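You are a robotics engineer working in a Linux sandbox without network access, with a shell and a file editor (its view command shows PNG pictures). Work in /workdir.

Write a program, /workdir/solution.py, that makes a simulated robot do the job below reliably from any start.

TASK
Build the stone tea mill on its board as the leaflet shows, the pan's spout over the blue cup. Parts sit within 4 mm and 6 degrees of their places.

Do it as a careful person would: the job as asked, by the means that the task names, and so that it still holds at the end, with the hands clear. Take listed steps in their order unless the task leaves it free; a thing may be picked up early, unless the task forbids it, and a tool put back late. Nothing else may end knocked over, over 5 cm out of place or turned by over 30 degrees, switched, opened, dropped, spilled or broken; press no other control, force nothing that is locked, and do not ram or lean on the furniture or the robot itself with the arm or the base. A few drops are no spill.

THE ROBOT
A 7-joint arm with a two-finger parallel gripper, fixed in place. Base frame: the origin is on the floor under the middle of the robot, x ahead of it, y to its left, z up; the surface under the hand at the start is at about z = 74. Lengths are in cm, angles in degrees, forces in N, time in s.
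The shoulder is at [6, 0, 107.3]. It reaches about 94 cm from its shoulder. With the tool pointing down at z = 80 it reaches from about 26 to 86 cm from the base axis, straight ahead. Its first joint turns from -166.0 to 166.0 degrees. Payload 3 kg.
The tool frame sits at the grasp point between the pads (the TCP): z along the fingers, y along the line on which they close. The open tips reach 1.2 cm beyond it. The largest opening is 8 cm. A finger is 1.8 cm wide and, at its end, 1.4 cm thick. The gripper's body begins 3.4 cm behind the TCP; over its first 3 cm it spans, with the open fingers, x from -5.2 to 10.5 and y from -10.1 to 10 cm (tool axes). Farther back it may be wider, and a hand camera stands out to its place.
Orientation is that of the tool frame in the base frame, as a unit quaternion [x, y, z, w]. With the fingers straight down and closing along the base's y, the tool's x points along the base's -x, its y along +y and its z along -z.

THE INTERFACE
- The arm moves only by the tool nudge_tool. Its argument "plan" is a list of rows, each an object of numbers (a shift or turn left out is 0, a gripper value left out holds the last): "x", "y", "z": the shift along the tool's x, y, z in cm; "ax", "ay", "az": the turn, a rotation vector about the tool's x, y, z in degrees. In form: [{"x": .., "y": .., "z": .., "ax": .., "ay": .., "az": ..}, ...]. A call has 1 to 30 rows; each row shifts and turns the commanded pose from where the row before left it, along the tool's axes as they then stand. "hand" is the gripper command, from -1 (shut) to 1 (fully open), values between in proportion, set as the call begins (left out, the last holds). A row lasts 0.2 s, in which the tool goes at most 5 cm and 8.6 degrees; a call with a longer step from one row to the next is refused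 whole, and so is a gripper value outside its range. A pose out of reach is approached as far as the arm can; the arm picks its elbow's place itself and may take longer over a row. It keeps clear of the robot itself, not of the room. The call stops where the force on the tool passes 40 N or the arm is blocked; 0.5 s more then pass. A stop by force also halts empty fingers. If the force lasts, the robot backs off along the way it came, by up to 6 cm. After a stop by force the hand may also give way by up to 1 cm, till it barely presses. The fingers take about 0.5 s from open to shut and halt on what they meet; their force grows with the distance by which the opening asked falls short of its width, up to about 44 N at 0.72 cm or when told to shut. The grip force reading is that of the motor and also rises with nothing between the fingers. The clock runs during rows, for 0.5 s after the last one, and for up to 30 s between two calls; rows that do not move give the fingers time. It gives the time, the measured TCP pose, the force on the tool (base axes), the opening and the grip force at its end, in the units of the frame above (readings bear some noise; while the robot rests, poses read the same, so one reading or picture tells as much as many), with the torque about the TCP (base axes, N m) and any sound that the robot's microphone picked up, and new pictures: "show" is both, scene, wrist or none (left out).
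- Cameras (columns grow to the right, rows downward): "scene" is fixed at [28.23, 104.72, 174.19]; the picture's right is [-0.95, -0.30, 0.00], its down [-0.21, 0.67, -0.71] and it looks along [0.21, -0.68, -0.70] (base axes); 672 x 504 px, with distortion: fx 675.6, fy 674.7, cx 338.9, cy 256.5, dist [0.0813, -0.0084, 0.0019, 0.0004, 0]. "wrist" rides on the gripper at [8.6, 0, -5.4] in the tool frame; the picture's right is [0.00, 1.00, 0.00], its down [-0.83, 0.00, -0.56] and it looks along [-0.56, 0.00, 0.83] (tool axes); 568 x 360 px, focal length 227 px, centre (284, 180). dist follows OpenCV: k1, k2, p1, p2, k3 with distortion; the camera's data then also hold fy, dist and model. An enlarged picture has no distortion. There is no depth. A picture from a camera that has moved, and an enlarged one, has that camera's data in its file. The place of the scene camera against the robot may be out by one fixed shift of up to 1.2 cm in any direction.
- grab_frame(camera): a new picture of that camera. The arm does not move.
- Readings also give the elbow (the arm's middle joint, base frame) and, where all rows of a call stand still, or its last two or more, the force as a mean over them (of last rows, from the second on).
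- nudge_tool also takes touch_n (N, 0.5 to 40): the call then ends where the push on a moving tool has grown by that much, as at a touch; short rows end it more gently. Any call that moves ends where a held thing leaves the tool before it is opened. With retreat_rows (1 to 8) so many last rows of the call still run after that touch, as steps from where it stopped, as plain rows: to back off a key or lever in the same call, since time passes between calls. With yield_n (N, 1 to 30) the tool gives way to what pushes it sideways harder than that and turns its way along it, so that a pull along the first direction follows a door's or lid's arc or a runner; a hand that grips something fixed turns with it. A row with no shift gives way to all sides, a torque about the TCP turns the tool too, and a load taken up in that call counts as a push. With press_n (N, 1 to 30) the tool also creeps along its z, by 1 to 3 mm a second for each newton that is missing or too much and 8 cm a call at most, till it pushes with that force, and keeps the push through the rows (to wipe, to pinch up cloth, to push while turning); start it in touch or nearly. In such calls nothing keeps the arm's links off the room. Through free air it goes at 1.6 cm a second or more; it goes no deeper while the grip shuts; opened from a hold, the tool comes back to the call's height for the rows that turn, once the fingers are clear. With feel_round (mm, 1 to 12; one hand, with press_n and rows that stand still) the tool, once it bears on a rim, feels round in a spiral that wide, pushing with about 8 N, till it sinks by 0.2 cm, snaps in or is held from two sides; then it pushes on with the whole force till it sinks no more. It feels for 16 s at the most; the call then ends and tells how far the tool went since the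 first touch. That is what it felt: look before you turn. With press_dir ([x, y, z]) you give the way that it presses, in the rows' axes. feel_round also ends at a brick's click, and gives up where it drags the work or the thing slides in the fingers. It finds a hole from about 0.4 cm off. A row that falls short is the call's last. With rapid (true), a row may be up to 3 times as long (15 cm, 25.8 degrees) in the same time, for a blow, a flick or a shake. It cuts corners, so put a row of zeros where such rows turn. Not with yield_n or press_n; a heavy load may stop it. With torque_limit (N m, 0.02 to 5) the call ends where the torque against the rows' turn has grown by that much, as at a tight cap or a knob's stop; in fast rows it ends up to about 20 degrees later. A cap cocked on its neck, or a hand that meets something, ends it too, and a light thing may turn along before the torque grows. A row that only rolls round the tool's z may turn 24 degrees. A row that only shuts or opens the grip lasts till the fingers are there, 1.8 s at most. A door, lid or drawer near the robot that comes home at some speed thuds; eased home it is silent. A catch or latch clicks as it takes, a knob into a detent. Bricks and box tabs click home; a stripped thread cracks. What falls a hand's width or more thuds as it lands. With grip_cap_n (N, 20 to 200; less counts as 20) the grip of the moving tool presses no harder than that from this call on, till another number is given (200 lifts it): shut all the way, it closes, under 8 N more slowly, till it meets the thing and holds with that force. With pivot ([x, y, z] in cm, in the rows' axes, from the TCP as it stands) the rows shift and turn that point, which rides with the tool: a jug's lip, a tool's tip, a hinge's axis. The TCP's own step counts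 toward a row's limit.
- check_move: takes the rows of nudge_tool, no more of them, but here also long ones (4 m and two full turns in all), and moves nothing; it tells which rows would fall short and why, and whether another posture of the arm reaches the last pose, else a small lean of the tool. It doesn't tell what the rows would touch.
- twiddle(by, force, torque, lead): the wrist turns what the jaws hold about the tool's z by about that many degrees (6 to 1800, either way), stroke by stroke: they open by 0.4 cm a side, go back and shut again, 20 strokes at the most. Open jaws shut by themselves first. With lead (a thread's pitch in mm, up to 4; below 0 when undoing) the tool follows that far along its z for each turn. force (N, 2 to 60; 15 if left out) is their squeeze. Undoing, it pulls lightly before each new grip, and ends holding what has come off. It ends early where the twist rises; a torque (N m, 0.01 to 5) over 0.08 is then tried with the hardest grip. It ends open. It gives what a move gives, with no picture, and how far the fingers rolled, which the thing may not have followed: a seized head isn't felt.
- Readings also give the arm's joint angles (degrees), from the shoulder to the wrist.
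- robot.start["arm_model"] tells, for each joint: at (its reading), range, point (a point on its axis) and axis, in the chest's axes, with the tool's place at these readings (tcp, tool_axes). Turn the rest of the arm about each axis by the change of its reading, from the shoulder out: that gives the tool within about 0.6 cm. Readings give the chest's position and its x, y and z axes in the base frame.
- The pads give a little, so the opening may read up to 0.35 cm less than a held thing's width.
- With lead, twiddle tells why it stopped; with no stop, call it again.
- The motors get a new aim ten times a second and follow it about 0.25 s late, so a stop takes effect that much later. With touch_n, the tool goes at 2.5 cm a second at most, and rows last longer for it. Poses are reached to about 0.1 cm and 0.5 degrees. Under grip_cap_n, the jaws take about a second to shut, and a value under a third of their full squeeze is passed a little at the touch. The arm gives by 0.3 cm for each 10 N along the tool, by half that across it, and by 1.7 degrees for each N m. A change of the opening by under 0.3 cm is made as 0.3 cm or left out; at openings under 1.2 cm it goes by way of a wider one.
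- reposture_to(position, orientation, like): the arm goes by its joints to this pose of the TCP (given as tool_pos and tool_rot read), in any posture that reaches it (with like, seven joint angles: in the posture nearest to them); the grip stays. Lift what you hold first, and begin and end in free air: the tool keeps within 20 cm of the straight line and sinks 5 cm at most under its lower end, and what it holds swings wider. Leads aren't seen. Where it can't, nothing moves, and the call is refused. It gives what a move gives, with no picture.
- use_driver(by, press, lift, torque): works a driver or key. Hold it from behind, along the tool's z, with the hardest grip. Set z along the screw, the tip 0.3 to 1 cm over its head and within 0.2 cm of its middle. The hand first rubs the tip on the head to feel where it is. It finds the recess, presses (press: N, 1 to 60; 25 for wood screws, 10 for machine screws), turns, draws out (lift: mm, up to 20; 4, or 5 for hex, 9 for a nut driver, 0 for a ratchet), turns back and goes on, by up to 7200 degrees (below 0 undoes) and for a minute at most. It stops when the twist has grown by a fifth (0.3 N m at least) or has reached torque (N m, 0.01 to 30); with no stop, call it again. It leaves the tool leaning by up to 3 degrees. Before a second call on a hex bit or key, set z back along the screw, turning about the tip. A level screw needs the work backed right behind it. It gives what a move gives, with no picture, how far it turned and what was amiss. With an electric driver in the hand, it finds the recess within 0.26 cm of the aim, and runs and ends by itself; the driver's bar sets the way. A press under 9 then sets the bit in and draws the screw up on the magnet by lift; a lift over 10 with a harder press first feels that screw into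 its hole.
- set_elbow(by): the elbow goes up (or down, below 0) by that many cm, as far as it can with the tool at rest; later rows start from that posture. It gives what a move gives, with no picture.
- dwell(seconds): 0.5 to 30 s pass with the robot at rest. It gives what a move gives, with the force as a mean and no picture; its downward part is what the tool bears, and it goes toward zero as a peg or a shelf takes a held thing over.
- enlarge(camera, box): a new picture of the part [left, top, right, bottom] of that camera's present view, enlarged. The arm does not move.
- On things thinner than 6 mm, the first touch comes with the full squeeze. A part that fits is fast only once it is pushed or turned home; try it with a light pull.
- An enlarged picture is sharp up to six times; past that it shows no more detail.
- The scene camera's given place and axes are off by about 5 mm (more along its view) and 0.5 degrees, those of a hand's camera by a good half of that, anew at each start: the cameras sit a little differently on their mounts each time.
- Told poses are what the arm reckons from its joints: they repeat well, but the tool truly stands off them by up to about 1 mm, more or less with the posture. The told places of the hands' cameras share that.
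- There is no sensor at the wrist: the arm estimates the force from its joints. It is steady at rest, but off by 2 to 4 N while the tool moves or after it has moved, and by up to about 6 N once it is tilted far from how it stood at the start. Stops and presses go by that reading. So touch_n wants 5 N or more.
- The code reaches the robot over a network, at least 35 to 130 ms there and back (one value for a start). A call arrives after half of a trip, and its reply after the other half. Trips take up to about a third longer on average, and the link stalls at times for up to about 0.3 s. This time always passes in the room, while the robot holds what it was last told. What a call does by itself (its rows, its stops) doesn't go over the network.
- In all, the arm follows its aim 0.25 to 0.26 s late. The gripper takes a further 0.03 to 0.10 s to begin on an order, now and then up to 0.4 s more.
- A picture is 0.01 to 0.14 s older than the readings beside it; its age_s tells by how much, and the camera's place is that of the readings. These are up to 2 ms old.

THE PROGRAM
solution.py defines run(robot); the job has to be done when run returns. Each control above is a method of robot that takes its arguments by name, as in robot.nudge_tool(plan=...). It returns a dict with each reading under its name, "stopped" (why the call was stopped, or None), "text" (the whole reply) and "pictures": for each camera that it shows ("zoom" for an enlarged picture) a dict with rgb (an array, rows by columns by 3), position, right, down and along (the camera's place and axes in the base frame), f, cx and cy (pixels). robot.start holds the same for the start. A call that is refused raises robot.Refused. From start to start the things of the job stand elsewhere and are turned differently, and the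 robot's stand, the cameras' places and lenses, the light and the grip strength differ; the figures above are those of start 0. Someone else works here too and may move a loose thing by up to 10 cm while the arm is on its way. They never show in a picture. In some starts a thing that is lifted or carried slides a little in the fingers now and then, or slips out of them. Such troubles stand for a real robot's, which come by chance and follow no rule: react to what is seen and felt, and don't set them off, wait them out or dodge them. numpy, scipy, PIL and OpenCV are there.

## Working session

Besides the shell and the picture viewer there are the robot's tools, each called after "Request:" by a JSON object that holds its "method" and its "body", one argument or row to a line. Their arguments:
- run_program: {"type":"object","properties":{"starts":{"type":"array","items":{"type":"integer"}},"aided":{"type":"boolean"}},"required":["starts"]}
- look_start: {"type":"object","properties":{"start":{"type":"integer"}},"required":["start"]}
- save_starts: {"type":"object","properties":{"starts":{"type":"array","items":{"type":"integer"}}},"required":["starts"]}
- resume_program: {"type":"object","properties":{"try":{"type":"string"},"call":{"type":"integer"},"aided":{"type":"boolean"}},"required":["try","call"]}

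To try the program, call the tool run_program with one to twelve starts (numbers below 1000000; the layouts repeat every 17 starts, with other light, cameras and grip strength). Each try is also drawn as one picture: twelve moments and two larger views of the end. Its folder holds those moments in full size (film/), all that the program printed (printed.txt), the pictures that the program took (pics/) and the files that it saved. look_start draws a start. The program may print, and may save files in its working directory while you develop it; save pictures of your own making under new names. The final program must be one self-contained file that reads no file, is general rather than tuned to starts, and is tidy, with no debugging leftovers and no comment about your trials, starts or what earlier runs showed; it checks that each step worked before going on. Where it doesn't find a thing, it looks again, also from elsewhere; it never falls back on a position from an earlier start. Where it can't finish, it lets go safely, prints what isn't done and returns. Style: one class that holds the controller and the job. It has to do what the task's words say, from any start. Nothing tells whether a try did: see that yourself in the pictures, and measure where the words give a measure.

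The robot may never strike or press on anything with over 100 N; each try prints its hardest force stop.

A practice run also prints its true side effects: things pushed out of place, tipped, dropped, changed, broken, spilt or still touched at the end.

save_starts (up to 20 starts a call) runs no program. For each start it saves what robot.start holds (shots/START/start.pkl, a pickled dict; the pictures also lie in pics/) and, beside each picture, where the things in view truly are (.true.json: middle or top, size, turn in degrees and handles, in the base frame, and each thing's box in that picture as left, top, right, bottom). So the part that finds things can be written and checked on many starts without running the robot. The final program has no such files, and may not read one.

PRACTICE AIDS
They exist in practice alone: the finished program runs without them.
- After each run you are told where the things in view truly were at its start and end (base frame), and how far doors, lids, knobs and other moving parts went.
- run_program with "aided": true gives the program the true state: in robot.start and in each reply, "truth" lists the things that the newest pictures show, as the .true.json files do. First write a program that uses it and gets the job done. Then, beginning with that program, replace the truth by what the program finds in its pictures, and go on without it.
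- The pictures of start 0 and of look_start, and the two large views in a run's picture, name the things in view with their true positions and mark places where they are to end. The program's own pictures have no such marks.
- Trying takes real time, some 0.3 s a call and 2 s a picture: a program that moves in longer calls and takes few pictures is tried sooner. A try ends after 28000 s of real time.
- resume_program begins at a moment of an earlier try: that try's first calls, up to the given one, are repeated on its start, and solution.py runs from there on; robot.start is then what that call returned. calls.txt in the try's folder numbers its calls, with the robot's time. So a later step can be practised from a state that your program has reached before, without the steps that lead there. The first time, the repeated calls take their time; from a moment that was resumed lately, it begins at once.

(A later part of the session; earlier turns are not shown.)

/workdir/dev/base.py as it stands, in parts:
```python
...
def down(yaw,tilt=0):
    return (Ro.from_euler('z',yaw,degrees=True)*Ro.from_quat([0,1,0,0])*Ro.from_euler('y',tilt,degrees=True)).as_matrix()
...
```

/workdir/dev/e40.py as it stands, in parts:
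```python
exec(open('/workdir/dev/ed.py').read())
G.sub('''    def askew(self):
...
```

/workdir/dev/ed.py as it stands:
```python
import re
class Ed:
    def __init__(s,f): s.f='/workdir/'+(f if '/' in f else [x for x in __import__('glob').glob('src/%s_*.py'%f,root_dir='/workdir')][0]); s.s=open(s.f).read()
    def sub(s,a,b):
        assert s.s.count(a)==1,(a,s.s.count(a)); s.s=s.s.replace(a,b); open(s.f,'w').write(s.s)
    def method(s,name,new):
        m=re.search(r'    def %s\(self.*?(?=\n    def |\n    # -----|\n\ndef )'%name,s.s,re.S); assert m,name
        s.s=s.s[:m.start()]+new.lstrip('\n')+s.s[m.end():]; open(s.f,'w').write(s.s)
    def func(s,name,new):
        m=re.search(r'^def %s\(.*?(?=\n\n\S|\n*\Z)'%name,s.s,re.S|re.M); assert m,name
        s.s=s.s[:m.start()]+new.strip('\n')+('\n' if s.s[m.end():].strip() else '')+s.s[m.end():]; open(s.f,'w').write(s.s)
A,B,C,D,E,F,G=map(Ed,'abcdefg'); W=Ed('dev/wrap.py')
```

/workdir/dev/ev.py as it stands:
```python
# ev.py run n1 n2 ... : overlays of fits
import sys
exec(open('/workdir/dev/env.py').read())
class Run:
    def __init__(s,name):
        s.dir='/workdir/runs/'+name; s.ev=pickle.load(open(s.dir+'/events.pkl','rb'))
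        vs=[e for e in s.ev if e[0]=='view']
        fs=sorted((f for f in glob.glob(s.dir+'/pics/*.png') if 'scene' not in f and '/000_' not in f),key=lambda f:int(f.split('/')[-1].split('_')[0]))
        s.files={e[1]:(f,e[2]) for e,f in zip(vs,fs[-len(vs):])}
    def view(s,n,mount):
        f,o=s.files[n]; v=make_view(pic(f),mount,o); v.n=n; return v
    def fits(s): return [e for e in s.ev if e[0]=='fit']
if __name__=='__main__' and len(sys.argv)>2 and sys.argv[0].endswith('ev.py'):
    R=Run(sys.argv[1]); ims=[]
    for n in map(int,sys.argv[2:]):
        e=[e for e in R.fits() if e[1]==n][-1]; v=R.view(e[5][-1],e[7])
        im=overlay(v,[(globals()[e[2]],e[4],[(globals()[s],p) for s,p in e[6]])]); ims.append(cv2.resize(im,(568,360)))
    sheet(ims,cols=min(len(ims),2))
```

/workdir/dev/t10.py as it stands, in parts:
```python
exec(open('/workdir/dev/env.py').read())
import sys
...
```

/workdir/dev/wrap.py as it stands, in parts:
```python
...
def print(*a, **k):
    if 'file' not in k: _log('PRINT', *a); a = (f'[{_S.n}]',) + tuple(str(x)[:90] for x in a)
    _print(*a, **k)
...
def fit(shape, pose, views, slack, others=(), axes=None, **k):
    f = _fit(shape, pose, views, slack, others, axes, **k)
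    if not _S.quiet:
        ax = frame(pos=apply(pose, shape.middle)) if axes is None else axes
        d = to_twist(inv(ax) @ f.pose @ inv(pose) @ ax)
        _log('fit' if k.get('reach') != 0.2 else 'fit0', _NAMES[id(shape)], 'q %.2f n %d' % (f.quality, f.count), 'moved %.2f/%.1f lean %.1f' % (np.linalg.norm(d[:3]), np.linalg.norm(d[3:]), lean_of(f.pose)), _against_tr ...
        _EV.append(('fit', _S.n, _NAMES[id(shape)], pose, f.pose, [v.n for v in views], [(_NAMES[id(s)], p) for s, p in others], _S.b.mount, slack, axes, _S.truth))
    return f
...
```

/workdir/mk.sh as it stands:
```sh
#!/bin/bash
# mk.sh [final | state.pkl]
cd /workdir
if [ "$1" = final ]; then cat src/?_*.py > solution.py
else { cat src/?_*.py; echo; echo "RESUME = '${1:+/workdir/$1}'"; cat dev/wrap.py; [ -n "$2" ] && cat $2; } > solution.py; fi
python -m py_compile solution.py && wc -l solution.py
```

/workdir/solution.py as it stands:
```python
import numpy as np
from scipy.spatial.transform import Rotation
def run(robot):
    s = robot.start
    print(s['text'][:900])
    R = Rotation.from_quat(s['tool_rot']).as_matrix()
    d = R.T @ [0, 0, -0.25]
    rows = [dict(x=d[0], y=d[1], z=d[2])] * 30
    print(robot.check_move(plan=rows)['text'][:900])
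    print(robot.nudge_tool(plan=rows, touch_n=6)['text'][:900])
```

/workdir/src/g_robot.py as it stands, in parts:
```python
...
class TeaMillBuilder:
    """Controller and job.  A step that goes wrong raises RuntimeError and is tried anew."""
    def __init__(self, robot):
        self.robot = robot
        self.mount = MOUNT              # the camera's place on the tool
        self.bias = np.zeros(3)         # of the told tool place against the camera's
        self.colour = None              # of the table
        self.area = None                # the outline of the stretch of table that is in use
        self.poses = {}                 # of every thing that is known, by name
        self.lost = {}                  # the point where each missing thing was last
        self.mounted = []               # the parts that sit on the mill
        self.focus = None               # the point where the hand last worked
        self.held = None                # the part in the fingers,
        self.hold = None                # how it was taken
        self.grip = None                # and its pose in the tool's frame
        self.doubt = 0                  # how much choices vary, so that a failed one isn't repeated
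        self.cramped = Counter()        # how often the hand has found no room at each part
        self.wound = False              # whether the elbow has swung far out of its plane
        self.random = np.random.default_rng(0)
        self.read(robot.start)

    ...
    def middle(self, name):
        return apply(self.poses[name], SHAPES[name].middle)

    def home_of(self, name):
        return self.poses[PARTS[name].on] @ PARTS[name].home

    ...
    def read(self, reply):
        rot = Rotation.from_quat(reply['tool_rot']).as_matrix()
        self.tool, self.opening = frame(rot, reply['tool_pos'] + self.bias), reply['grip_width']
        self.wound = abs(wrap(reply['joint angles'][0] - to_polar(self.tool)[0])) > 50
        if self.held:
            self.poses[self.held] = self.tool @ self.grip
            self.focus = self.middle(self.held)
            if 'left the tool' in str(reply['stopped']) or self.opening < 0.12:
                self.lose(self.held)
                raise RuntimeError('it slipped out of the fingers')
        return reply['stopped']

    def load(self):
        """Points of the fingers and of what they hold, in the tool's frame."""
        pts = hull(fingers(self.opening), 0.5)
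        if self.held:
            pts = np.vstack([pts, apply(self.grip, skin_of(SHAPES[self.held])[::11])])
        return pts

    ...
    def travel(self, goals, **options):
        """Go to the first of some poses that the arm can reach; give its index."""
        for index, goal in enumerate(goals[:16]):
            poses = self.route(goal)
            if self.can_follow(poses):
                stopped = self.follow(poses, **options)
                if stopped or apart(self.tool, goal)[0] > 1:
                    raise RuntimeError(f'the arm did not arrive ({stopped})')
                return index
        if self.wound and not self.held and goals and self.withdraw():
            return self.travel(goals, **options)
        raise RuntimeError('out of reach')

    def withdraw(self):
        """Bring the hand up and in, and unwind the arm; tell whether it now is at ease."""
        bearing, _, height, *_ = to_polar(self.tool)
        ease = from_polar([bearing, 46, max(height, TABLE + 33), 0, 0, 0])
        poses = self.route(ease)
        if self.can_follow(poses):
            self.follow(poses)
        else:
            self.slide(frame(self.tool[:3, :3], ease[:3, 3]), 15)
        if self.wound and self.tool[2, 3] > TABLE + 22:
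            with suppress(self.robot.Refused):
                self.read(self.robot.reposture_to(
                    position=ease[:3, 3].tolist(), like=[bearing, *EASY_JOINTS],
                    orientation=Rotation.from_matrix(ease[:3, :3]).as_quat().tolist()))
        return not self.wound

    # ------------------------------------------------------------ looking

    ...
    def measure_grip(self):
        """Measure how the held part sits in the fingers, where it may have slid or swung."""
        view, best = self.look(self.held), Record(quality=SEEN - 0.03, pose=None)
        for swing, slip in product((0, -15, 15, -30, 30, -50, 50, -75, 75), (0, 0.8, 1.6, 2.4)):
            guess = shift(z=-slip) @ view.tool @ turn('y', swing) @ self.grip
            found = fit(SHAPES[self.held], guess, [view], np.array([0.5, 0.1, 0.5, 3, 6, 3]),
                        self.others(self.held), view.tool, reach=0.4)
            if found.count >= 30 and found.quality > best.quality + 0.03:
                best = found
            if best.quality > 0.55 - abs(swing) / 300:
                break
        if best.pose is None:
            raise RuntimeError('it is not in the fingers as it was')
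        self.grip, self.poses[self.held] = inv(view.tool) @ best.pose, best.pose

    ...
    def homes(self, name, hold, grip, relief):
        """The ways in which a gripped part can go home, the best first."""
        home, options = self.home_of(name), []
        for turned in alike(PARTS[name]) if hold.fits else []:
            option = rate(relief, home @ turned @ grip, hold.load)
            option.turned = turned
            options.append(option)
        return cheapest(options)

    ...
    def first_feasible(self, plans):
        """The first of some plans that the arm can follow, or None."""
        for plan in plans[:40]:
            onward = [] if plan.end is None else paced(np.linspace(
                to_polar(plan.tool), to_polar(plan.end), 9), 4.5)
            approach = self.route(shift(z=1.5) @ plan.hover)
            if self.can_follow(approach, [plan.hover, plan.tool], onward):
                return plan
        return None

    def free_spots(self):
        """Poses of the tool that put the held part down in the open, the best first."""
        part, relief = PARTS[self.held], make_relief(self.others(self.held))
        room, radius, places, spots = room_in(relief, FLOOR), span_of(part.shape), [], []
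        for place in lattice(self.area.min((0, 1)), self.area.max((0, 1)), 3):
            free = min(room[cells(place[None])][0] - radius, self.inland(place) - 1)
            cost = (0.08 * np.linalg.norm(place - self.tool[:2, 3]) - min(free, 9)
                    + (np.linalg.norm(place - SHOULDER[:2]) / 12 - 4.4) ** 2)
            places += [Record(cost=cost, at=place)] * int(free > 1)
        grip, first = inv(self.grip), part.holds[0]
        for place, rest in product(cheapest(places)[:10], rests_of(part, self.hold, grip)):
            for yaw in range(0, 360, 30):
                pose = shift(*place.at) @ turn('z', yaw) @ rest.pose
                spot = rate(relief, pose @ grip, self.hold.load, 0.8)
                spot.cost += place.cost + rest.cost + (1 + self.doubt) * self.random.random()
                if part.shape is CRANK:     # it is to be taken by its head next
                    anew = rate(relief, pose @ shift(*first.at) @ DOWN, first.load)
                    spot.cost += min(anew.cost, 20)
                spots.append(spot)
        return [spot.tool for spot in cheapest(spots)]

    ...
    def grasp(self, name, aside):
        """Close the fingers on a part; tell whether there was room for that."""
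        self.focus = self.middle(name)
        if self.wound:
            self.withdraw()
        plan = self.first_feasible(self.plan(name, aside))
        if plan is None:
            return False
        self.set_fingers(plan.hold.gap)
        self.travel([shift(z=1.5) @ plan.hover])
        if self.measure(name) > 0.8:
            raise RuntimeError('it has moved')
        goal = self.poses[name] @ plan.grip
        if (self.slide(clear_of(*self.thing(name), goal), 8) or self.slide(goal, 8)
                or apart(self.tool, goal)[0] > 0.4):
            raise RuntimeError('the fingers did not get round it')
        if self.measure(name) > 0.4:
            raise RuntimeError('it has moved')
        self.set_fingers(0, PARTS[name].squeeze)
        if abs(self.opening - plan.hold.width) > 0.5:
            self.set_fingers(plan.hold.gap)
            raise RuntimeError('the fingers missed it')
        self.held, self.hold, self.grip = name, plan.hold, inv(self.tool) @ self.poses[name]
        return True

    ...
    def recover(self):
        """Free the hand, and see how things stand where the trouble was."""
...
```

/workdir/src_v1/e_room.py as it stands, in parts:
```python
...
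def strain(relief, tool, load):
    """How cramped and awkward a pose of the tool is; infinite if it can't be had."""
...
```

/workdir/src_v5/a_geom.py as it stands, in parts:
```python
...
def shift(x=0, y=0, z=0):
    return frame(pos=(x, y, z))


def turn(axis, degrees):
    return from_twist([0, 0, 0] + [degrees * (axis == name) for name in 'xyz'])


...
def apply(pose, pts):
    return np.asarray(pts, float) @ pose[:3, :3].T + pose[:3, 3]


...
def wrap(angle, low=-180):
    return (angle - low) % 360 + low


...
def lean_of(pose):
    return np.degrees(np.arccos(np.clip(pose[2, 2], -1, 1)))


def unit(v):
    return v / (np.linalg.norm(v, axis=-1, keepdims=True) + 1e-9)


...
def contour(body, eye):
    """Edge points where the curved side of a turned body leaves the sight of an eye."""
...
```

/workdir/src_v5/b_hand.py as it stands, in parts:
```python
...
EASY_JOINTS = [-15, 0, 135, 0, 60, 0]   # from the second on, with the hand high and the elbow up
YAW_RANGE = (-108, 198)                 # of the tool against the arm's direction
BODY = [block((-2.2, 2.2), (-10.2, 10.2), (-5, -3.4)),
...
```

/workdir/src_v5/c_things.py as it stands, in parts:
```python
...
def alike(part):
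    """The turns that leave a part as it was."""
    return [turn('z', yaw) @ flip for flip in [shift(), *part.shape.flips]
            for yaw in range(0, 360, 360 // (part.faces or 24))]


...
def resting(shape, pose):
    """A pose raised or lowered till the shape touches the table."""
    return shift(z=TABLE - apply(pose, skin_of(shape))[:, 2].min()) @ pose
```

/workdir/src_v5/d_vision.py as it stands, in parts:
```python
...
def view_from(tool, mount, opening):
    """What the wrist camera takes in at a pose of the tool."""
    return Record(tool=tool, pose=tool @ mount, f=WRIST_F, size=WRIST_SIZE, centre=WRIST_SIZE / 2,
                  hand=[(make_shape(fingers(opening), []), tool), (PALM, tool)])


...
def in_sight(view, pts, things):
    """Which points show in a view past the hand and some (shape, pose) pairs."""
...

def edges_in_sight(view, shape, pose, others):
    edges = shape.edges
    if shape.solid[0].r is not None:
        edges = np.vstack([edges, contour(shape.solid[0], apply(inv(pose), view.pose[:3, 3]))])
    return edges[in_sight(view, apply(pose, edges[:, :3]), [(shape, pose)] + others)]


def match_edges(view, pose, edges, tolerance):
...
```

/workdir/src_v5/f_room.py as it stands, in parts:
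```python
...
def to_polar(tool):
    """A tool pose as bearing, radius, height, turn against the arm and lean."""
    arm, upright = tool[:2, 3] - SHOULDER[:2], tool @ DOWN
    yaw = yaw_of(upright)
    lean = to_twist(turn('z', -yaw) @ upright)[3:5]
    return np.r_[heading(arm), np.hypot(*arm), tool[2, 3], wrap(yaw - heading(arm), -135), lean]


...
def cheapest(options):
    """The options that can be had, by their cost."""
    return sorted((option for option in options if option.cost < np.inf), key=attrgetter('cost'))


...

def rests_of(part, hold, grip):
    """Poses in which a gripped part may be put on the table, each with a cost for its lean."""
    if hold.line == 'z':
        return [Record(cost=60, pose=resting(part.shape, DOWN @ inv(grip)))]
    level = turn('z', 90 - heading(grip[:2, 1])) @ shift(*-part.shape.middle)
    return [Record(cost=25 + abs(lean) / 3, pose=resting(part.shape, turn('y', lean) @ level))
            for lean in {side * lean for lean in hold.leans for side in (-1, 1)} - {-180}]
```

```bash
cd /workdir && cat > dev/e41.py <<'E'
exec(open('/workdir/dev/ed.py').read())
G.sub('''        self.wound = False              # whether the elbow has swung far out of its plane
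''','''        self.strain = None              # how far each joint is from an easy posture
''')
G.sub('''        self.wound = abs(wrap(reply['joint angles'][0] - to_polar(self.tool)[0])) > 50
''','''        easy = np.r_[to_polar(self.tool)[0], EASY_JOINTS]
        self.strain = np.abs(wrap(reply['joint angles'] - easy))
''')
G.sub('''        if self.wound and not self.held and goals and self.withdraw():
''','''        if goals and self.unwind():
''')
G.sub('''        """Bring the hand up and in, and unwind the arm; tell whether it now is at ease."""
''','''        """Bring the hand up and in, and the arm into an easy posture."""
''')
G.sub('''        if self.wound and self.tool[2, 3] > TABLE + 22:
''','''        if self.strain.max() > EASY_STRAIN and self.tool[2, 3] > TABLE + 22:
''')
G.sub('''        return not self.wound

''','''
    def unwind(self):
        """Withdraw a strained arm; tell whether it was so and now is at ease."""
        if self.strain.max() <= EASY_STRAIN:
            return False
        self.withdraw()
        return self.strain.max() <= EASY_STRAIN

''')
G.sub('''                return plan
        return None
''','''                return plan
        return self.first_feasible(plans) if plans and self.unwind() else None
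''')
G.sub('''        if self.wound:
            self.withdraw()
''','''        if self.strain[0] > 50:         # the elbow has swung far out of the arm's plane
            self.withdraw()
''')
G.sub('''        for swing, slip in product((0, -15, 15, -30, 30, -50, 50, -75, 75), (0, 0.8, 1.6, 2.4)):
''','''        swings = 0, -6, 6, -15, 15, -30, 30, -50, 50, -75, 75
        for swing, slip in product(swings, (0, 0.8, 1.6, 2.4)):
''')
G.sub('''        for place, rest in product(cheapest(places)[:10], rests_of(part, self.hold, grip)):
''','''        rests = rests_of(part, self.hold, grip) + [as_held(part, grip, 150)]
        for place, rest in product(cheapest(places)[:10], rests):
''')
F.sub('''def rests_of(part, hold, grip):
    """Poses in which a gripped part may be put on the table, each with a cost for its lean."""
    if hold.line == 'z':
        return [Record(cost=60, pose=resting(part.shape, DOWN @ inv(grip)))]
''','''def as_held(part, grip, cost):
    """The pose in which a gripped part meets the table under a hand that points down."""
    return Record(cost=cost, pose=resting(part.shape, DOWN @ inv(grip)))


def rests_of(part, hold, grip):
    """Poses in which a gripped part may be put on the table, each with a cost for its lean."""
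    if hold.line == 'z':
        return [as_held(part, grip, 60)]
''')
B.sub('''YAW_RANGE''','''EASY_STRAIN = 35                        # how far a joint may be from those
YAW_RANGE''')
D.sub('''def edges_in_sight(view, shape, pose, others):
    edges = shape.edges
    if shape.solid[0].r is not None:
        edges = np.vstack([edges, contour(shape.solid[0], apply(inv(pose), view.pose[:3, 3]))])
''','''def edges_in_sight(view, shape, pose, others):
    """The edge points of a shape that show in a view, but not those that are seen end on."""
    edges, eye = shape.edges, apply(inv(pose), view.pose[:3, 3])
    if shape.solid[0].r is not None:
        edges = np.vstack([edges, contour(shape.solid[0], eye)])
    edges = edges[np.abs((unit(edges[:, :3] - eye) * edges[:, 3:]).sum(1)) < 0.97]
''')
E
python dev/e41.py; grep -n wound src/*.py dev/wrap.py; awk 'length>100' src/*.py; ./mk.sh; cat dev/env.py | head -20
cat > dev/t24.py <<'E'
# replay measure_grip offline at some calls
exec(open('/workdir/dev/ev.py').read().split("if __name__")[0])
np.set_printoptions(precision=2,suppress=True,linewidth=200)
R=Run(sys.argv[1])
for n in map(int,sys.argv[2:]):
    e=[e for e in R.fits() if e[1]==n][0]; view=R.view(e[5][-1],e[7]); shape=globals()[e[2]]; others=[(globals()[s],p) for s,p in e[6]]
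    grip=inv(view.tool)@e[3]; best=Record(quality=SEEN-0.03,pose=None)
    T=[t for t in e[-1] if t['name']=='crank arm'][0]
    for swing,slip in product((0,-6,6,-15,15,-30,30,-50,50,-75,75),(0,.8,1.6,2.4)):
        found=fit(shape,shift(z=-slip)@view.tool@turn('y',swing)@grip,[view],np.array([0.5,0.1,0.5,3,6,3]),others,view.tool,reach=0.4)
        if found.count>=30 and found.quality>best.quality+0.03: best=found; print('  ',n,swing,slip,'q %.2f n %d lean %.1f'%(found.quality,found.count,lean_of(found.pose)),apply(found.pose,shape.middle)-T['centre'],T['tilt'])
        if best.quality>0.55-abs(swing)/300: break
    print(n,'ended at',swing,slip)
E
python dev/t24.py 032_start54 302 305 309 317 575
```

```text
1818 solution.py
import glob; exec(''.join(open(f).read() for f in sorted(glob.glob('/workdir/src/?_*.py')))); exec(open('/workdir/dev/viz.py').read())
   302 0 0 q 0.40 n 86 lean 1.1 [ 0.11 -0.05  0.05] 0
   302 -6 0 q 0.61 n 88 lean 0.2 [ 0.06 -0.04 -0.01] 0
302 ended at -6 0
   305 0 0 q 0.48 n 100 lean 1.6 [ 0.02 -0.11  0.27] 4
   305 6 0 q 0.69 n 69 lean 3.9 [ 0.   -0.02 -0.05] 4
305 ended at 6 0
   309 0 0 q 0.44 n 98 lean 1.3 [ 0.13 -0.03  0.19] 6
   309 6 0 q 0.69 n 71 lean 5.4 [ 0.04 -0.06  0.02] 6
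309 ended at 6 0
   317 0 0 q 0.66 n 30 lean 0.4 [-0.21 -0.4  -1.55] 31
317 ended at 0 0
   575 0 0 q 0.69 n 101 lean 0.3 [ 0.05 -0.02  0.01] 180
575 ended at 0 0
```

```bash
cd /workdir && cat > dev/t25.py <<'E'
# refit recorded fits with the present code, compare with the recorded result
exec(open('/workdir/dev/ev.py').read().split("if __name__")[0])
np.set_printoptions(precision=2,suppress=True,linewidth=200)
from collections import defaultdict
new=edges_in_sight
def old(view, shape, pose, others):
    edges = shape.edges
    if shape.solid[0].r is not None:
        edges = np.vstack([edges, contour(shape.solid[0], apply(inv(pose), view.pose[:3, 3]))])
    return edges[in_sight(view, apply(pose, edges[:, :3]), [(shape, pose)] + others)]
S=defaultdict(list)
for name in sys.argv[1:]:
    R=Run(name); seen=set()
    for e in R.fits():
        if len(e[5])>1 or (e[1],e[2]) in seen: continue
        seen.add((e[1],e[2])); v=R.view(e[5][0],e[7]); shape=globals()[e[2]]; others=[(globals()[s],p) for s,p in e[6]]; fs=[]
        for f in (old,new):
            edges_in_sight=f; fs.append(fit(shape,e[3],[v],e[8],others,e[9],reach=0.4))
        d=np.linalg.norm(apply(fs[0].pose,shape.middle)-apply(fs[1].pose,shape.middle))
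        S[e[2]].append((d,fs[0].quality-fs[1].quality,fs[0].count-fs[1].count,fs[1].count))
        if d>0.06 or (fs[1].count<45<=fs[0].count): print(name,e[1],e[2],'d %.2f q %.2f->%.2f n %d->%d'%(d,fs[0].quality,fs[1].quality,fs[0].count,fs[1].count))
for k,v in S.items(): v=np.array(v); print(k,len(v),'mean',v.mean(0),'max',v.max(0),'min n',v[:,3].min())
E
(python dev/t25.py 032_start49 032_start51 032_start53 032_start43 > /tmp/a.txt &  python dev/t25.py 032_start52 032_start55 032_start50 032_start54 > /tmp/b.txt; wait); cat /tmp/a.txt /tmp/b.txt
```

```text
LEG 96 mean [  0.    -0.     0.12 187.72] max [  0.   0.   3. 197.] min n 176.0
BOARD 28 mean [  0.     0.     0.   293.14] max [  0.   0.   0. 497.] min n 168.0
SEAT 31 mean [  0.     0.     0.   437.81] max [  0.   0.   0. 510.] min n 364.0
CUP 24 mean [  0.    -0.02  12.83 258.54] max [  0.01   0.    26.   282.  ] min n 246.0
PAN 28 mean [  0.    -0.     1.89 254.57] max [  0.   0.   9. 363.] min n 188.0
BED 30 mean [  0.     0.     3.73 247.97] max [  0.01   0.02  28.   284.  ] min n 223.0
RUNNER 43 mean [  0.    -0.     2.53 193.72] max [  0.03   0.02  40.   226.  ] min n 155.0
CRANK 33 mean [ 0.    0.    1.52 94.3 ] max [  0.05   0.02  40.   121.  ] min n 47.0
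HANDLE 24 mean [ 0.   -0.    0.62 97.75] max [  0.01   0.01   4.   105.  ] min n 87.0
HOPPER 24 mean [  0.     0.     0.   317.75] max [  0.   0.   0. 322.] min n 310.0
BRUSH 24 mean [  0.     0.     0.   152.04] max [  0.   0.   0. 179.] min n 130.0
032_start50 304 CRANK d 0.16 q 0.58->0.62 n 91->35
032_start50 307 CRANK d 0.23 q 0.72->0.74 n 82->33
032_start50 310 CRANK d 0.31 q 0.58->0.66 n 82->33
032_start50 314 CRANK d 0.29 q 0.72->0.66 n 82->34
032_start54 302 CRANK d 0.12 q 0.49->0.40 n 98->86
032_start54 317 CRANK d 0.04 q 0.67->0.66 n 89->30
032_start54 321 CRANK d 0.00 q 0.58->0.59 n 89->30
032_start54 329 CRANK d 0.01 q 0.63->0.65 n 88->30
032_start54 333 CRANK d 0.00 q 0.58->0.60 n 90->30
032_start54 341 CRANK d 0.01 q 0.70->0.70 n 87->30
032_start54 345 CRANK d 0.00 q 0.59->0.63 n 88->30
032_start54 356 CRANK d 0.48 q 0.22->0.23 n 90->34
LEG 96 mean [  0.     0.     0.   186.68] max [  0.   0.   0. 198.] min n 166.0
BOARD 28 mean [  0.     0.     0.   291.43] max [  0.   0.   0. 477.] min n 171.0
SEAT 29 mean [  0.    0.    0.  440.9] max [  0.   0.   0. 509.] min n 388.0
CUP 24 mean [  0.    -0.03  13.54 255.46] max [  0.01   0.    30.   275.  ] min n 242.0
PAN 31 mean [  0.    -0.     0.35 265.68] max [  0.   0.   8. 372.] min n 181.0
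BED 28 mean [  0.     0.     4.79 246.14] max [  0.     0.02  28.   284.  ] min n 222.0
RUNNER 50 mean [  0.    -0.     3.5  196.28] max [  0.01   0.04  34.   226.  ] min n 171.0
CRANK 51 mean [ 0.03 -0.   12.24 88.27] max [  0.48   0.09  60.   131.  ] min n 30.0
HANDLE 26 mean [  0.   0.   0. 100.] max [  0.   0.   0. 104.] min n 89.0
HOPPER 24 mean [  0.     0.     0.   317.58] max [  0.   0.   0. 321.] min n 313.0
BRUSH 24 mean [  0.     0.     0.   151.79] max [  0.   0.   0. 180.] min n 121.0
```

```bash
cd /workdir && cat > dev/t26.py <<'E'
exec(open('/workdir/dev/env.py').read())
for name,part in PARTS.items():
    if name in LEGS[1:]: continue
    for hold in part.holds:
        if not hold.fits and part.shape is not CRANK: continue
        for spin,flip in [(hold.spins[0] if len(hold.spins)==1 else 0,f) for f in ((0,180) if part.faces==1 else (0,))]:
            row=[]
            for pitch in range(-90,91,10):
                grip=turn('z',spin)@shift(*hold.at)@hold.axes@turn('z',flip)@turn('y',pitch)@DOWN
                row.append(len(edges_in_sight(view_from(grip,MOUNT,hold.width),part.shape,shift(),[])))
            print(name[:8].ljust(8),str(hold.at).ljust(16),str(flip).ljust(3),' '.join('%3d'%r for r in row))
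E
python dev/t26.py; grep -n "SEEN =" src/*.py; cat src/e_search.py
```

```text
leg 1    (0, 0, 6.3)      0   181 188 182 164 174 174 166 186 196 196 191 180 180 154 122 115 130 179 175
leg 1    (0, 0, 2.3)      0   174 148 142 136 124  99  90  96  92  92  88  85  87 117  94 109 141 177 179
leg 1    (0, 0, 4.3)      0   174 191 162 144 115 110 114 112 112 111 125 136 150 158 122 109 132 175 175
seat     (0, 0, 3)        0   112 130 117 198 220 226 331 376 360 360 340 342 278 278 260 250 261 273 271
cup      (0, 0, 4.3)      0   125 129 139 145 140 126 150 252 272 276 278 278 244 219 210 206 212 223 264
cup      (0, 0, 2)        0   109  99  91  85  71  62  66  66  85 135 153 169 187 152 164 182 204 242 279
pan      (0, 6.68, 2.05)  0   104 102 102  99  92 138 190 205 206 213 199 200 202 209 206 205 200 205 205
pan      (0, 6.68, 2.05)  180  69  69  71  71  65 134 155 187 197 216 216 246 250 260 253 249 243 247 242
bed ston (0, 0, 4.75)     0    81 103 131 151 137 209 195 223 229 229 241 245 223 191 173 159 163 185 162
runner s (0, 2.8, 3.9)    0    72  88  96  93  84  88 120 133 149 156 168 162 157 124 124 123 120 119 134
runner s (0, 2.8, 3.9)    180  72  88 109 113 104 108 142 153 168 176 186 179 168 126 125 122 119 120 133
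crank ar (0, 0, 1.5)      0   113 109 101  91  39  20  33  63  99 103 109 103  95  91  93  84  75  73  71
crank ar (0, 0, 1.5)      180  77  79  79  89  57  20  33  97  99 103 109 113 105 107 111 116 117 115 113
crank ar (3.2, 0, 0.6)    0    57  63  82  95  77  37  20  65 101 109 113 115 119 116 107 105 113 111 109
crank ar (3.2, 0, 0.6)    180 109 103  99  91  57  28  20  37  97  99  91  83  74  63  48  48  48  50  57
crank ar (1.97, 0, 0.6)   0   131 127 122 119 115 105  58 113 117 120 124 129 132 133 135 124 134 132 131
crank ar (1.97, 0, 0.6)   180 131 127 122 119 115 105  58 113 117 120 124 129 132 133 135 124 134 132 131
crank ha (0, 0, 3.8)      0    95  93 101  93  97  95  91 100 100 100  98  98  94  75  46  47  58  88  94
hopper   (0, 0, 3.1)      0   145 145 147 141 131 126 227 270 302 321 316 325 331 327 326 319 322 317 314
brush    (0, 0, 7.3)      0   136 147 151 139 123 113 126 136 138 146 158 166 174 101  63  63  77 171 181
brush    (0, 0, 4.8)      0   139 127 117 111 109 105  91 102 108 114 114 122 130 113  47  63  99 186 184
brush    (0, 0, 2.6)      0   137 113  85  73  61  59  59  57  59  59  61  88  94 110  27  57 139 184 182
src/e_search.py:9:SEEN = 0.33                         # the least quality of a fit that is believed
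# ---------------------------------------------------------------- finding things

SWEEP = ((33, (-58, -30, -2, 26)), (53, (46, 23, 0, -23, -46)), (69, (-42, -21, 0, 21, 42)))
SWEEP_BOXES = (None, [14, 0, 298, 180], [270, 0, 554, 180])
SEARCH_ORDER = ['leaflet', 'rack', 'seat', 'pan', 'runner stone', 'bed stone', 'cup',
                'crank handle', 'brush', 'hopper', *LEGS, 'crank arm']
BEHIND_BOARD = (0, 30, 0)           # about where the leaflet is sought, in the board's frame
LEVEL, FREE = np.array([1, 1, 0.05, 0.01, 0.01, 4]), np.array([1, 1, 0.5, 6, 6, 6])    # slacks
SEEN = 0.33                         # the least quality of a fit that is believed


def table_colour(views):
    """The commonest warm colour in some views."""
    pixels = np.vstack([view.colour[::6, ::6, 1:].reshape(-1, 2) for view in views])
    pixels = pixels[pixels[:, 0] > 0.08]
    colour = np.median(pixels, axis=0)
    for width in (0.1, 0.06, 0.06):
        colour = np.median(pixels[np.abs(pixels - colour).max(1) < width], axis=0)
    return colour


def sharpness(view, pts):
    """Pixels to the centimetre at some points; nought outside of the picture."""
    distance = np.linalg.norm(pts - view.pose[:3, 3], axis=-1)
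    return in_picture(view, project(view, pts)[0]) * view.f / distance


def tint_image(view, colour, tint, known):
    """How much of a tint (0 to 1) each pixel shows; known things of that tint count for little."""
    metric = np.array([1, 3])
    off = np.linalg.norm((view.colour[..., 1:] - colour - tint) * metric, axis=-1)
    news = np.ones(off.shape)
    for shape, pose in known:
        pixels, depth = project(view, apply(pose, bulk_of(shape)[::3]))
        if tint in shape.tints and depth.max() > 3:
            cv2.fillConvexPoly(news, cv2.convexHull(pixels[depth > 3].astype(np.int32)), 0.35)
    return news * np.clip(1.1 - 1.1 * off / np.linalg.norm(metric * tint), 0, 1)


def tint_map(views, colour, tints, pts, known=()):
    """How much of some tints (0 to 1) a grid of points shows, taken over all views."""
    total, weights = np.zeros(pts.shape[:-1]), 1e-9
    for view in views:
        image = np.max([tint_image(view, colour, tint, known) for tint in tints], axis=0)
        weight = sharpness(view, pts) ** 3
        total, weights = total + weight * sample(image, project(view, pts)[0]), weights + weight
    return (total / weights).astype(np.float32)


def upright_guesses(shape, views, colour, centre, reach):
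    """Poses round a place, likeliest first, where the tint fits a shape standing on the table."""
    share, levels = np.histogram(bulk_of(shape)[:, 2], 6)
    level = np.average(levels[1:] + levels[:-1], weights=(share / share.max()) ** 4) / 2
    if shape is LEAFLET:
        level = 0.5                 # only its foot stands out against the table
    span = span_of(shape)
    rest, cell = shift(*-shape.middle[:2], TABLE), 0.35 if span < 10 else 0.6

    def grid(half):
        ticks = cell * np.arange(-(half // cell), half // cell + 1)
        return np.dstack([*np.meshgrid(ticks, ticks), np.full((len(ticks),) * 2, TABLE + level)])

    pts, around = grid(reach + span + 2) + (*centre[:2], 0), grid(span + 2)
    shown = tint_map(views, colour, shape.tints[:1], pts)
    best, yaws = np.zeros(shown.shape), np.zeros(shown.shape)
    for yaw in [0] if shape.round else range(0, 360, 6):
        gap = outside(shape.solid, apply(inv(turn('z', yaw) @ rest), around))
        inner, outer = gap < 0, (gap > 0.7) & (gap < 2)
        score = cv2.filter2D(shown, -1, inner / inner.sum() - outer / outer.sum())
        yaws[score > best], best = yaw, np.maximum(best, score)
    best[np.linalg.norm(pts[..., :2] - centre[:2], axis=-1) > reach] = 0
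    while best.max() > 0.1:
        at = np.unravel_index(best.argmax(), best.shape)
        place = shift(*pts[at][:2]) @ turn('z', yaws[at])
        other = shift(z=0.7) if shape.round else turn('z', 180)     # in the rack, or end for end
        yield best[at], [place @ rest, place @ other @ rest]
        best[np.linalg.norm(pts - pts[at], axis=-1) < np.clip(span, 1.5, 6)] = 0


def tumbled_guesses(shape, views, colour, centre, reach, others, random):
    """Poses round a place, likeliest first, where the tint fits a shape at any lean and height."""
    cell, corner = 0.4, np.r_[centre[:2] - reach, TABLE - 1]
    size = (np.array([2 * reach, 2 * reach, 24]) / cell).astype(int)
    pts = corner + cell * np.indices(size).reshape(3, -1).T
    shown = tint_map(views, colour, shape.tints, pts.reshape(-1, size[2], 3), others).ravel() ** 1.5
    gap = pts[:, 2] - TABLE
    for other, place in others:
        near = np.linalg.norm(pts - apply(place, other.middle), axis=1) < other.radius + 2
        gap[near] = np.minimum(gap[near], outside_shape(other, apply(inv(place), pts[near])))
    shown[gap < 0] = 0
    filled = shown + np.clip(gap + 0.2, -0.6, 0)
    probes = shape.middle + shape.radius * random.uniform(-1.5, 1.5, (60000, 3))
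    depth = outside(shape.solid, probes)
    inner, outer = (probes[chosen][:110] - shape.middle
                    for chosen in (depth < 0, (depth > 0.5) & (depth < 1.4)))

    def look_up(volume, body, rots, middles):
        places = middles[:, None] + body @ rots.as_matrix().transpose(0, 2, 1)
        index = ((places - corner) / cell + 0.5).astype(int)
        return volume[np.ravel_multi_index(index.T, size, mode='clip')]

    odds = shown.astype(float) ** 2 * (gap < 2 + shape.radius) + 1e-12
    middles = pts[random.choice(len(pts), 8000, p=odds / odds.sum())]
    leans = np.r_[np.zeros(2000), np.full(2000, 90), random.uniform(0, 180, 4000)]
    rots = Rotation.from_euler('zyz', np.c_[random.uniform(0, 360, 8000), leans,
                                            random.uniform(0, 360, 8000)], degrees=True)
    for spread in np.geomspace(0.5, 0.06, 12):
        score = (look_up(filled, inner, rots, middles).mean(0)
                 - look_up(shown, outer, rots, middles).mean(0)
                 - 0.2 * np.maximum(look_up(gap, inner, rots, middles).min(0) - 0.5, 0))
        kinds = np.c_[middles / max(2.5, shape.radius), 1.5 * rots.apply((0, 0, 1))].round()
        order = np.argsort(-score)
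        best = order[np.sort(np.unique(kinds[order], axis=0, return_index=True)[1])][:150]
        found = [(score[i], frame(rots[i].as_matrix(), middles[i])) for i in best]
        parents = np.repeat(best, 20)
        steps = random.normal(0, spread, (len(parents), 6))
        steps[::20] = 0
        middles = middles[parents] + 2 * steps[:, :3]
        rots = Rotation.from_rotvec(0.7 * steps[:, 3:]) * rots[parents]
    marks, taken = np.r_[[shape.hi * (0, 0, 1), shape.lo * (not shape.round)]] - shape.middle, []
    for score, pose in found:
        if score > 0.03 and all(np.abs(apply(pose, marks) - old).max() > 0.9 for old in taken):
            taken.append(apply(pose, marks))
            yield score, [pose @ flip @ shift(*-shape.middle) for flip in (shift(), turn('y', 180))]


def overlaps(shape, pose, others):
    """Whether a shape lies where something else is known to be; a peg may stand in the rack."""
    pts = apply(pose, bulk_of(shape)[::7])
    return any((outside_shape(other, apply(inv(place), pts)) < 0).mean() > 0.17
               for other, place in others if not (other is RACK and shape.round))


def floats(shape, pose, others):
    """Whether a shape has nothing under it, as a picture of it on the leaflet."""
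    pts = apply(pose, skin_of(shape))
    relief = make_relief([thing for thing in others if thing[0] is not LEAFLET])
    return (pts[:, 2] - relief[cells(pts)][:, 2]).min() > 1


def swept(pose, pts):
    """Points of a shape at every whole degree of a turn about its axis."""
    return np.stack([apply(pose @ turn('z', yaw), pts) for yaw in range(360)])


def face_spout(pose, views, colour):
    """The pan's pose, turned to where its spout shows."""
    spout = lattice((8, -1.5, 1), (9.6, 1.5, 1), 0.2)
    return pose @ turn('z', tint_map(views, colour, PAN.tints, swept(pose, spout)).mean(1).argmax())


def face_socket(pose, view, others):
    """The runner's pose, turned to where a view shows its socket, or None."""
    mouth = swept(pose, lattice((4.5, -0.5, SOCKET_Z - 0.3), (4.5, 0.5, SOCKET_Z + 0.5), 0.1))
    light = sample(view.colour, project(view, mouth)[0])[..., 0].mean(1)
    middle = mouth.mean(1)
    facing = (unit(middle - apply(pose, (0, 0, SOCKET_Z))) * unit(view.pose[:3, 3] - middle)).sum(1)
    seen = (facing > 0.15) & in_sight(view, middle, others)
    dark = np.minimum(np.roll(light, 16), np.roll(light, -16)) - light
    dark *= seen & np.roll(seen, 16) & np.roll(seen, -16)
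    return pose @ turn('z', dark.argmax()) if dark.max() > 0.15 else None


def search(shape, guesses, views, colour, slack, others):
    """Fit a shape from some guesses by tint; give the fits, the likeliest first."""
    fits, free = [], (guess for guess in guesses if not overlaps(shape, guess[1][0], others))
    for tint, poses in islice(free, 10):
        middle = apply(poses[0], shape.middle)
        near = sorted(views, key=lambda view: -sharpness(view, middle))[:int(5 + shape.radius)]
        if shape is PAN:
            poses = [face_spout(fit(shape, pose, near, slack, reach=1).pose, near, colour)
                     for pose in poses]
        if shape is LEAFLET:
            poses = [pose for pose in poses if pose[:2, 1] @ pose[:2, 3] > 0]
        for pose in poses:
            found = fit(shape, pose, near, slack, others,
                        reach=max(0.7, shape.radius / 15), finest=0.1)
            found.merit = found.quality * tint ** 0.5 * min(found.count / 350, 1)
            if lean_of(found.pose) > 120 and not shape.flips:   # parts seldom land on their heads
                found.merit *= 0.75
            if not overlaps(shape, found.pose, others):
                fits.append(found)
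    return sorted(fits, key=attrgetter('merit'), reverse=True)
```

```bash
cd /workdir && cat > dev/e42.py <<'E'
exec(open('/workdir/dev/ed.py').read())
G.sub('''        """The ways in which a gripped part can go home, the best first."""
        home, options = self.home_of(name), []
        for turned in alike(PARTS[name]) if hold.fits else []:
''','''        """The ways in which a gripped part can go home, the best first; it has to show well."""
        home, options = self.home_of(name), []
        shown = edges_in_sight(view_from(grip, self.mount, hold.width), SHAPES[name], shift(), [])
        for turned in alike(PARTS[name]) if hold.fits and len(shown) > 45 else []:
''')
G.sub('''Record(quality=SEEN - 0.03, pose=None)''','''Record(quality=0, merit=0, pose=None)''')
G.sub('''            if found.count >= 30 and found.quality > best.quality + 0.03:
''','''            found.merit = found.quality * min(found.count / 60, 1)
            if found.count >= 30 and found.quality > SEEN and found.merit > best.merit + 0.03:
''')
E
python dev/e42.py; awk 'length>100' src/*.py; ./mk.sh runs/032_start50/state_0296.pkl,runs/032_start54/state_0291.pkl; diff src/g_robot.py src_v5/g_robot.py | grep -c '^<'
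```

```text
1820 solution.py
38
```

Request:
{"method": "resume_program", "body": {
  "try": "032_start50",
  "call": 296,
  "aided": true
}}

```text
start 50: the program ran to its end; ended at 520 s after 141 calls; force stops 0; side effects: none; picture: runs/034_start50/film.png
truly, at the start (base frame, cm): mill leg middle [67.2, -1.5, 78.3], turned -130.0 degrees; mill leg middle [52.6, -2.8, 78.3], turned 94.0 degrees; mill leg middle [52.4, -18.8, 78.3], turned -152.0 degrees; mill leg middle [63.6, 5.4, 78.3], turned -178.0 degrees; powder cup middle [68.6, 55.9, 76.5], turned 89.0 degrees; mill seat middle [48.4, 40.4, 75.8], turned -85.0 degrees; copper pan middle [66.2, 40.4, 75.1], turned 45.0 degrees; bed stone middle [55.0, 65.4, 76.9], turned 64.0 degrees; runner stone middle [62.8, -17.9, 76.1], turned -89.0 degrees; crank arm middle [40.6, 10.5, 74.6], turned -102.0 degrees; crank handle middle [70.2, 7.0, 76.8], turned -167.0 degrees; hopper middle [72.6, -14.0, 75.8], turned 165.0 degrees; mill brush middle [46.0, -24.0, 79.7], turned -90.0 degrees; peg rack middle [46.0, -14.0, 75.0], turned -90.0 degrees; mill board middle [52.5, 14.3, 75.2], turned -90.0 degrees
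truly, at the end (base frame, cm): mill leg middle [56.5, 16.0, 79.4], turned -55.0 degrees; mill leg middle [48.5, 24.0, 79.4], turned -144.0 degrees; mill leg middle [56.6, 24.0, 79.4], turned -104.0 degrees; mill leg middle [48.6, 16.0, 79.4], turned -148.0 degrees; powder cup middle [52.5, 9.3, 77.4], turned 119.0 degrees; mill seat middle [52.6, 20.0, 84.2], turned -90.0 degrees; copper pan middle [52.7, 18.6, 84.9], turned -90.0 degrees; bed stone middle [52.6, 19.9, 87.0], turned 39.0 degrees; runner stone middle [52.7, 20.0, 89.5], turned 180.0 degrees; crank arm middle [46.9, 20.0, 89.3], turned 180.0 degrees; crank handle middle [44.8, 20.0, 91.4], turned -170.0 degrees; hopper middle [52.8, 19.9, 92.2], turned -165.0 degrees; mill brush middle [56.7, 4.3, 80.0], turned -29.0 degrees; mill board middle [52.5, 14.3, 75.2], turned -90.0 degrees; peg rack middle [46.0, -14.0, 75.0], turned -90.0 degrees
[435] The tea mill is built.
```

```bash
cd /workdir && grep 'VERDICT\|hold\|askew' runs/034_start50/log.txt | cut -c1-150; cat > dev/mk350.py <<'E'
exec(open('/workdir/dev/ev.py').read().split("if __name__")[0])
R=Run('032_start54'); S=pickle.load(open(R.dir+'/state_0291.pkl','rb'))
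e=[e for e in R.fits() if e[1]==345][-1]; tool=e[9]
S['held']='crank arm'; S['hold']=PARTS['crank arm'].holds[0]; S['grip']=inv(tool)@e[4]; S['tool']=tool
pickle.dump(S,open(R.dir+'/state_0350.pkl','wb'))
E
python dev/mk350.py; cat > dev/x_rec.py <<'E'
_assemble = TeaMillBuilder.assemble
def _first_recover(s):
    if s.held: s.focus = s.middle(s.held); s.recover()
    _assemble(s)
TeaMillBuilder.assemble = _first_recover
E
./mk.sh runs/032_start50/state_0320.pkl,runs/032_start54/state_0350.pkl dev/x_rec.py; cat mk.sh
```

```text
305    hold (1.97, 0, 0.6) polar [ 17.  36.  76. -29.  -0. -20.] j1 -111
330    hold (0, 0, 1.5) polar [42. 63. 75. 18. -0. -0.] j1 35
342   askew 0.04 -0.4
355    hold (0, 0, 3.8) polar [ 6. 65. 78. 26. -0.  0.] j1 10
378    hold (0, 0, 3.1) polar [-12.  68.  77.  32.   0.   0.] j1 -5
401    hold (0, 0, 7.3) polar [-31.  47.  82.  42.   0.   0.] j1 -12
435   askew 0.04 0.4
437  VERDICT 13 max 0.34 ['arm 0.12 y0 t3', 'handle 0.22 y0 t3', 'hopper 0.34 y0 t0']
1825 solution.py
#!/bin/bash
# mk.sh [final | state.pkl]
cd /workdir
if [ "$1" = final ]; then cat src/?_*.py > solution.py
else { cat src/?_*.py; echo; echo "RESUME = '${1:+/workdir/$1}'"; cat dev/wrap.py; [ -n "$2" ] && cat $2; } > solution.py; fi
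python -m py_compile solution.py && wc -l solution.py
```

Request:
{"method": "resume_program", "body": {
  "try": "032_start50",
  "call": 320,
  "aided": true
}}

```text
start 50: the program ran to its end; ended at 506 s after 134 calls; force stops 0; side effects: none; picture: runs/035_start50/film.png
truly, at the start (base frame, cm): mill leg middle [67.2, -1.5, 78.3], turned -130.0 degrees; mill leg middle [52.6, -2.8, 78.3], turned 94.0 degrees; mill leg middle [52.4, -18.8, 78.3], turned -152.0 degrees; mill leg middle [63.6, 5.4, 78.3], turned -178.0 degrees; powder cup middle [68.6, 55.9, 76.5], turned 89.0 degrees; mill seat middle [48.4, 40.4, 75.8], turned -85.0 degrees; copper pan middle [66.2, 40.4, 75.1], turned 45.0 degrees; bed stone middle [55.0, 65.4, 76.9], turned 64.0 degrees; runner stone middle [62.8, -17.9, 76.1], turned -89.0 degrees; crank arm middle [40.6, 10.5, 74.6], turned -102.0 degrees; crank handle middle [70.2, 7.0, 76.8], turned -167.0 degrees; hopper middle [72.6, -14.0, 75.8], turned 165.0 degrees; mill brush middle [46.0, -24.0, 79.7], turned -90.0 degrees; peg rack middle [46.0, -14.0, 75.0], turned -90.0 degrees; mill board middle [52.5, 14.3, 75.2], turned -90.0 degrees
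truly, at the end (base frame, cm): mill leg middle [56.5, 16.0, 79.4], turned -55.0 degrees; mill leg middle [48.5, 24.0, 79.4], turned -144.0 degrees; mill leg middle [56.6, 24.0, 79.4], turned -104.0 degrees; mill leg middle [48.6, 16.0, 79.4], turned -148.0 degrees; powder cup middle [52.5, 9.3, 77.4], turned 119.0 degrees; mill seat middle [52.6, 20.0, 84.2], turned -90.0 degrees; copper pan middle [52.7, 18.6, 84.9], turned -90.0 degrees; bed stone middle [52.6, 19.9, 87.0], turned 39.0 degrees; runner stone middle [52.7, 20.0, 89.5], turned 179.0 degrees; crank arm middle [46.8, 20.0, 89.3], turned 180.0 degrees; crank handle middle [44.7, 20.0, 91.4], turned -170.0 degrees; hopper middle [52.7, 20.0, 92.2], turned -165.0 degrees; mill brush middle [56.7, 4.3, 80.0], turned -30.0 degrees; mill board middle [52.5, 14.3, 75.2], turned -90.0 degrees; peg rack middle [46.0, -14.0, 75.0], turned -90.0 degrees
[452] The tea mill is built.
```

Request:
{"method": "resume_program", "body": {
  "try": "032_start54",
  "call": 350,
  "aided": true
}}

```text
start 54: the program ran to its end; ended at 690 s after 226 calls; force stops 0; side effects: none; picture: runs/036_start54/film.png
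truly, at the start (base frame, cm): mill leg middle [31.1, 21.9, 78.3], turned -165.0 degrees; mill leg middle [33.9, 17.7, 78.3], turned -22.0 degrees; mill leg middle [53.7, 32.7, 78.3], turned 24.0 degrees; mill leg middle [20.9, 30.1, 78.3], turned -132.0 degrees; powder cup middle [5.8, 72.0, 76.5], turned 67.0 degrees; mill seat middle [6.9, 53.5, 75.8], turned 128.0 degrees; copper pan middle [22.6, 62.8, 75.1], turned 153.0 degrees; bed stone middle [-7.4, 64.7, 76.9], turned 63.0 degrees; runner stone middle [47.6, 24.4, 76.1], turned -132.0 degrees; crank arm middle [62.2, 39.5, 74.6], turned -17.0 degrees; crank handle middle [44.4, 6.6, 76.8], turned -86.0 degrees; hopper middle [61.3, 20.8, 75.8], turned 39.0 degrees; mill brush middle [52.6, 7.0, 79.7], turned -43.0 degrees; mill board middle [30.6, 36.6, 75.2], turned -45.0 degrees; peg rack middle [45.2, 13.7, 75.0], turned -43.0 degrees; leaflet middle [50.2, 67.2, 87.3], turned -45.0 degrees
truly, at the end (base frame, cm): mill leg middle [32.2, 40.6, 79.4], turned 180.0 degrees; mill leg middle [26.5, 46.4, 79.4], turned 8.0 degrees; mill leg middle [20.9, 40.7, 79.4], turned 129.0 degrees; mill leg middle [26.5, 35.0, 79.4], turned -132.0 degrees; powder cup middle [34.1, 33.1, 77.4], turned 48.0 degrees; mill seat middle [26.6, 40.7, 84.2], turned 135.0 degrees; copper pan middle [27.6, 39.7, 84.9], turned -44.0 degrees; bed stone middle [26.6, 40.8, 87.0], turned 23.0 degrees; runner stone middle [26.7, 40.9, 89.5], turned -135.0 degrees; crank arm middle [22.7, 36.8, 89.3], turned -136.0 degrees; crank handle middle [21.2, 35.3, 91.4], turned -47.0 degrees; hopper middle [26.7, 40.8, 92.2], turned 85.0 degrees; mill brush middle [40.6, 32.5, 80.0], turned 32.0 degrees; mill board middle [30.6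, 36.6, 75.2], turned -45.0 degrees; leaflet middle [50.2, 67.2, 87.3], turned -45.0 degrees; peg rack middle [45.2, 13.7, 75.0], turned -43.0 degrees
[383] crank arm: the crank arm is not where it was
[423] crank arm: the crank arm is not where it was
[574] The tea mill is built.
```

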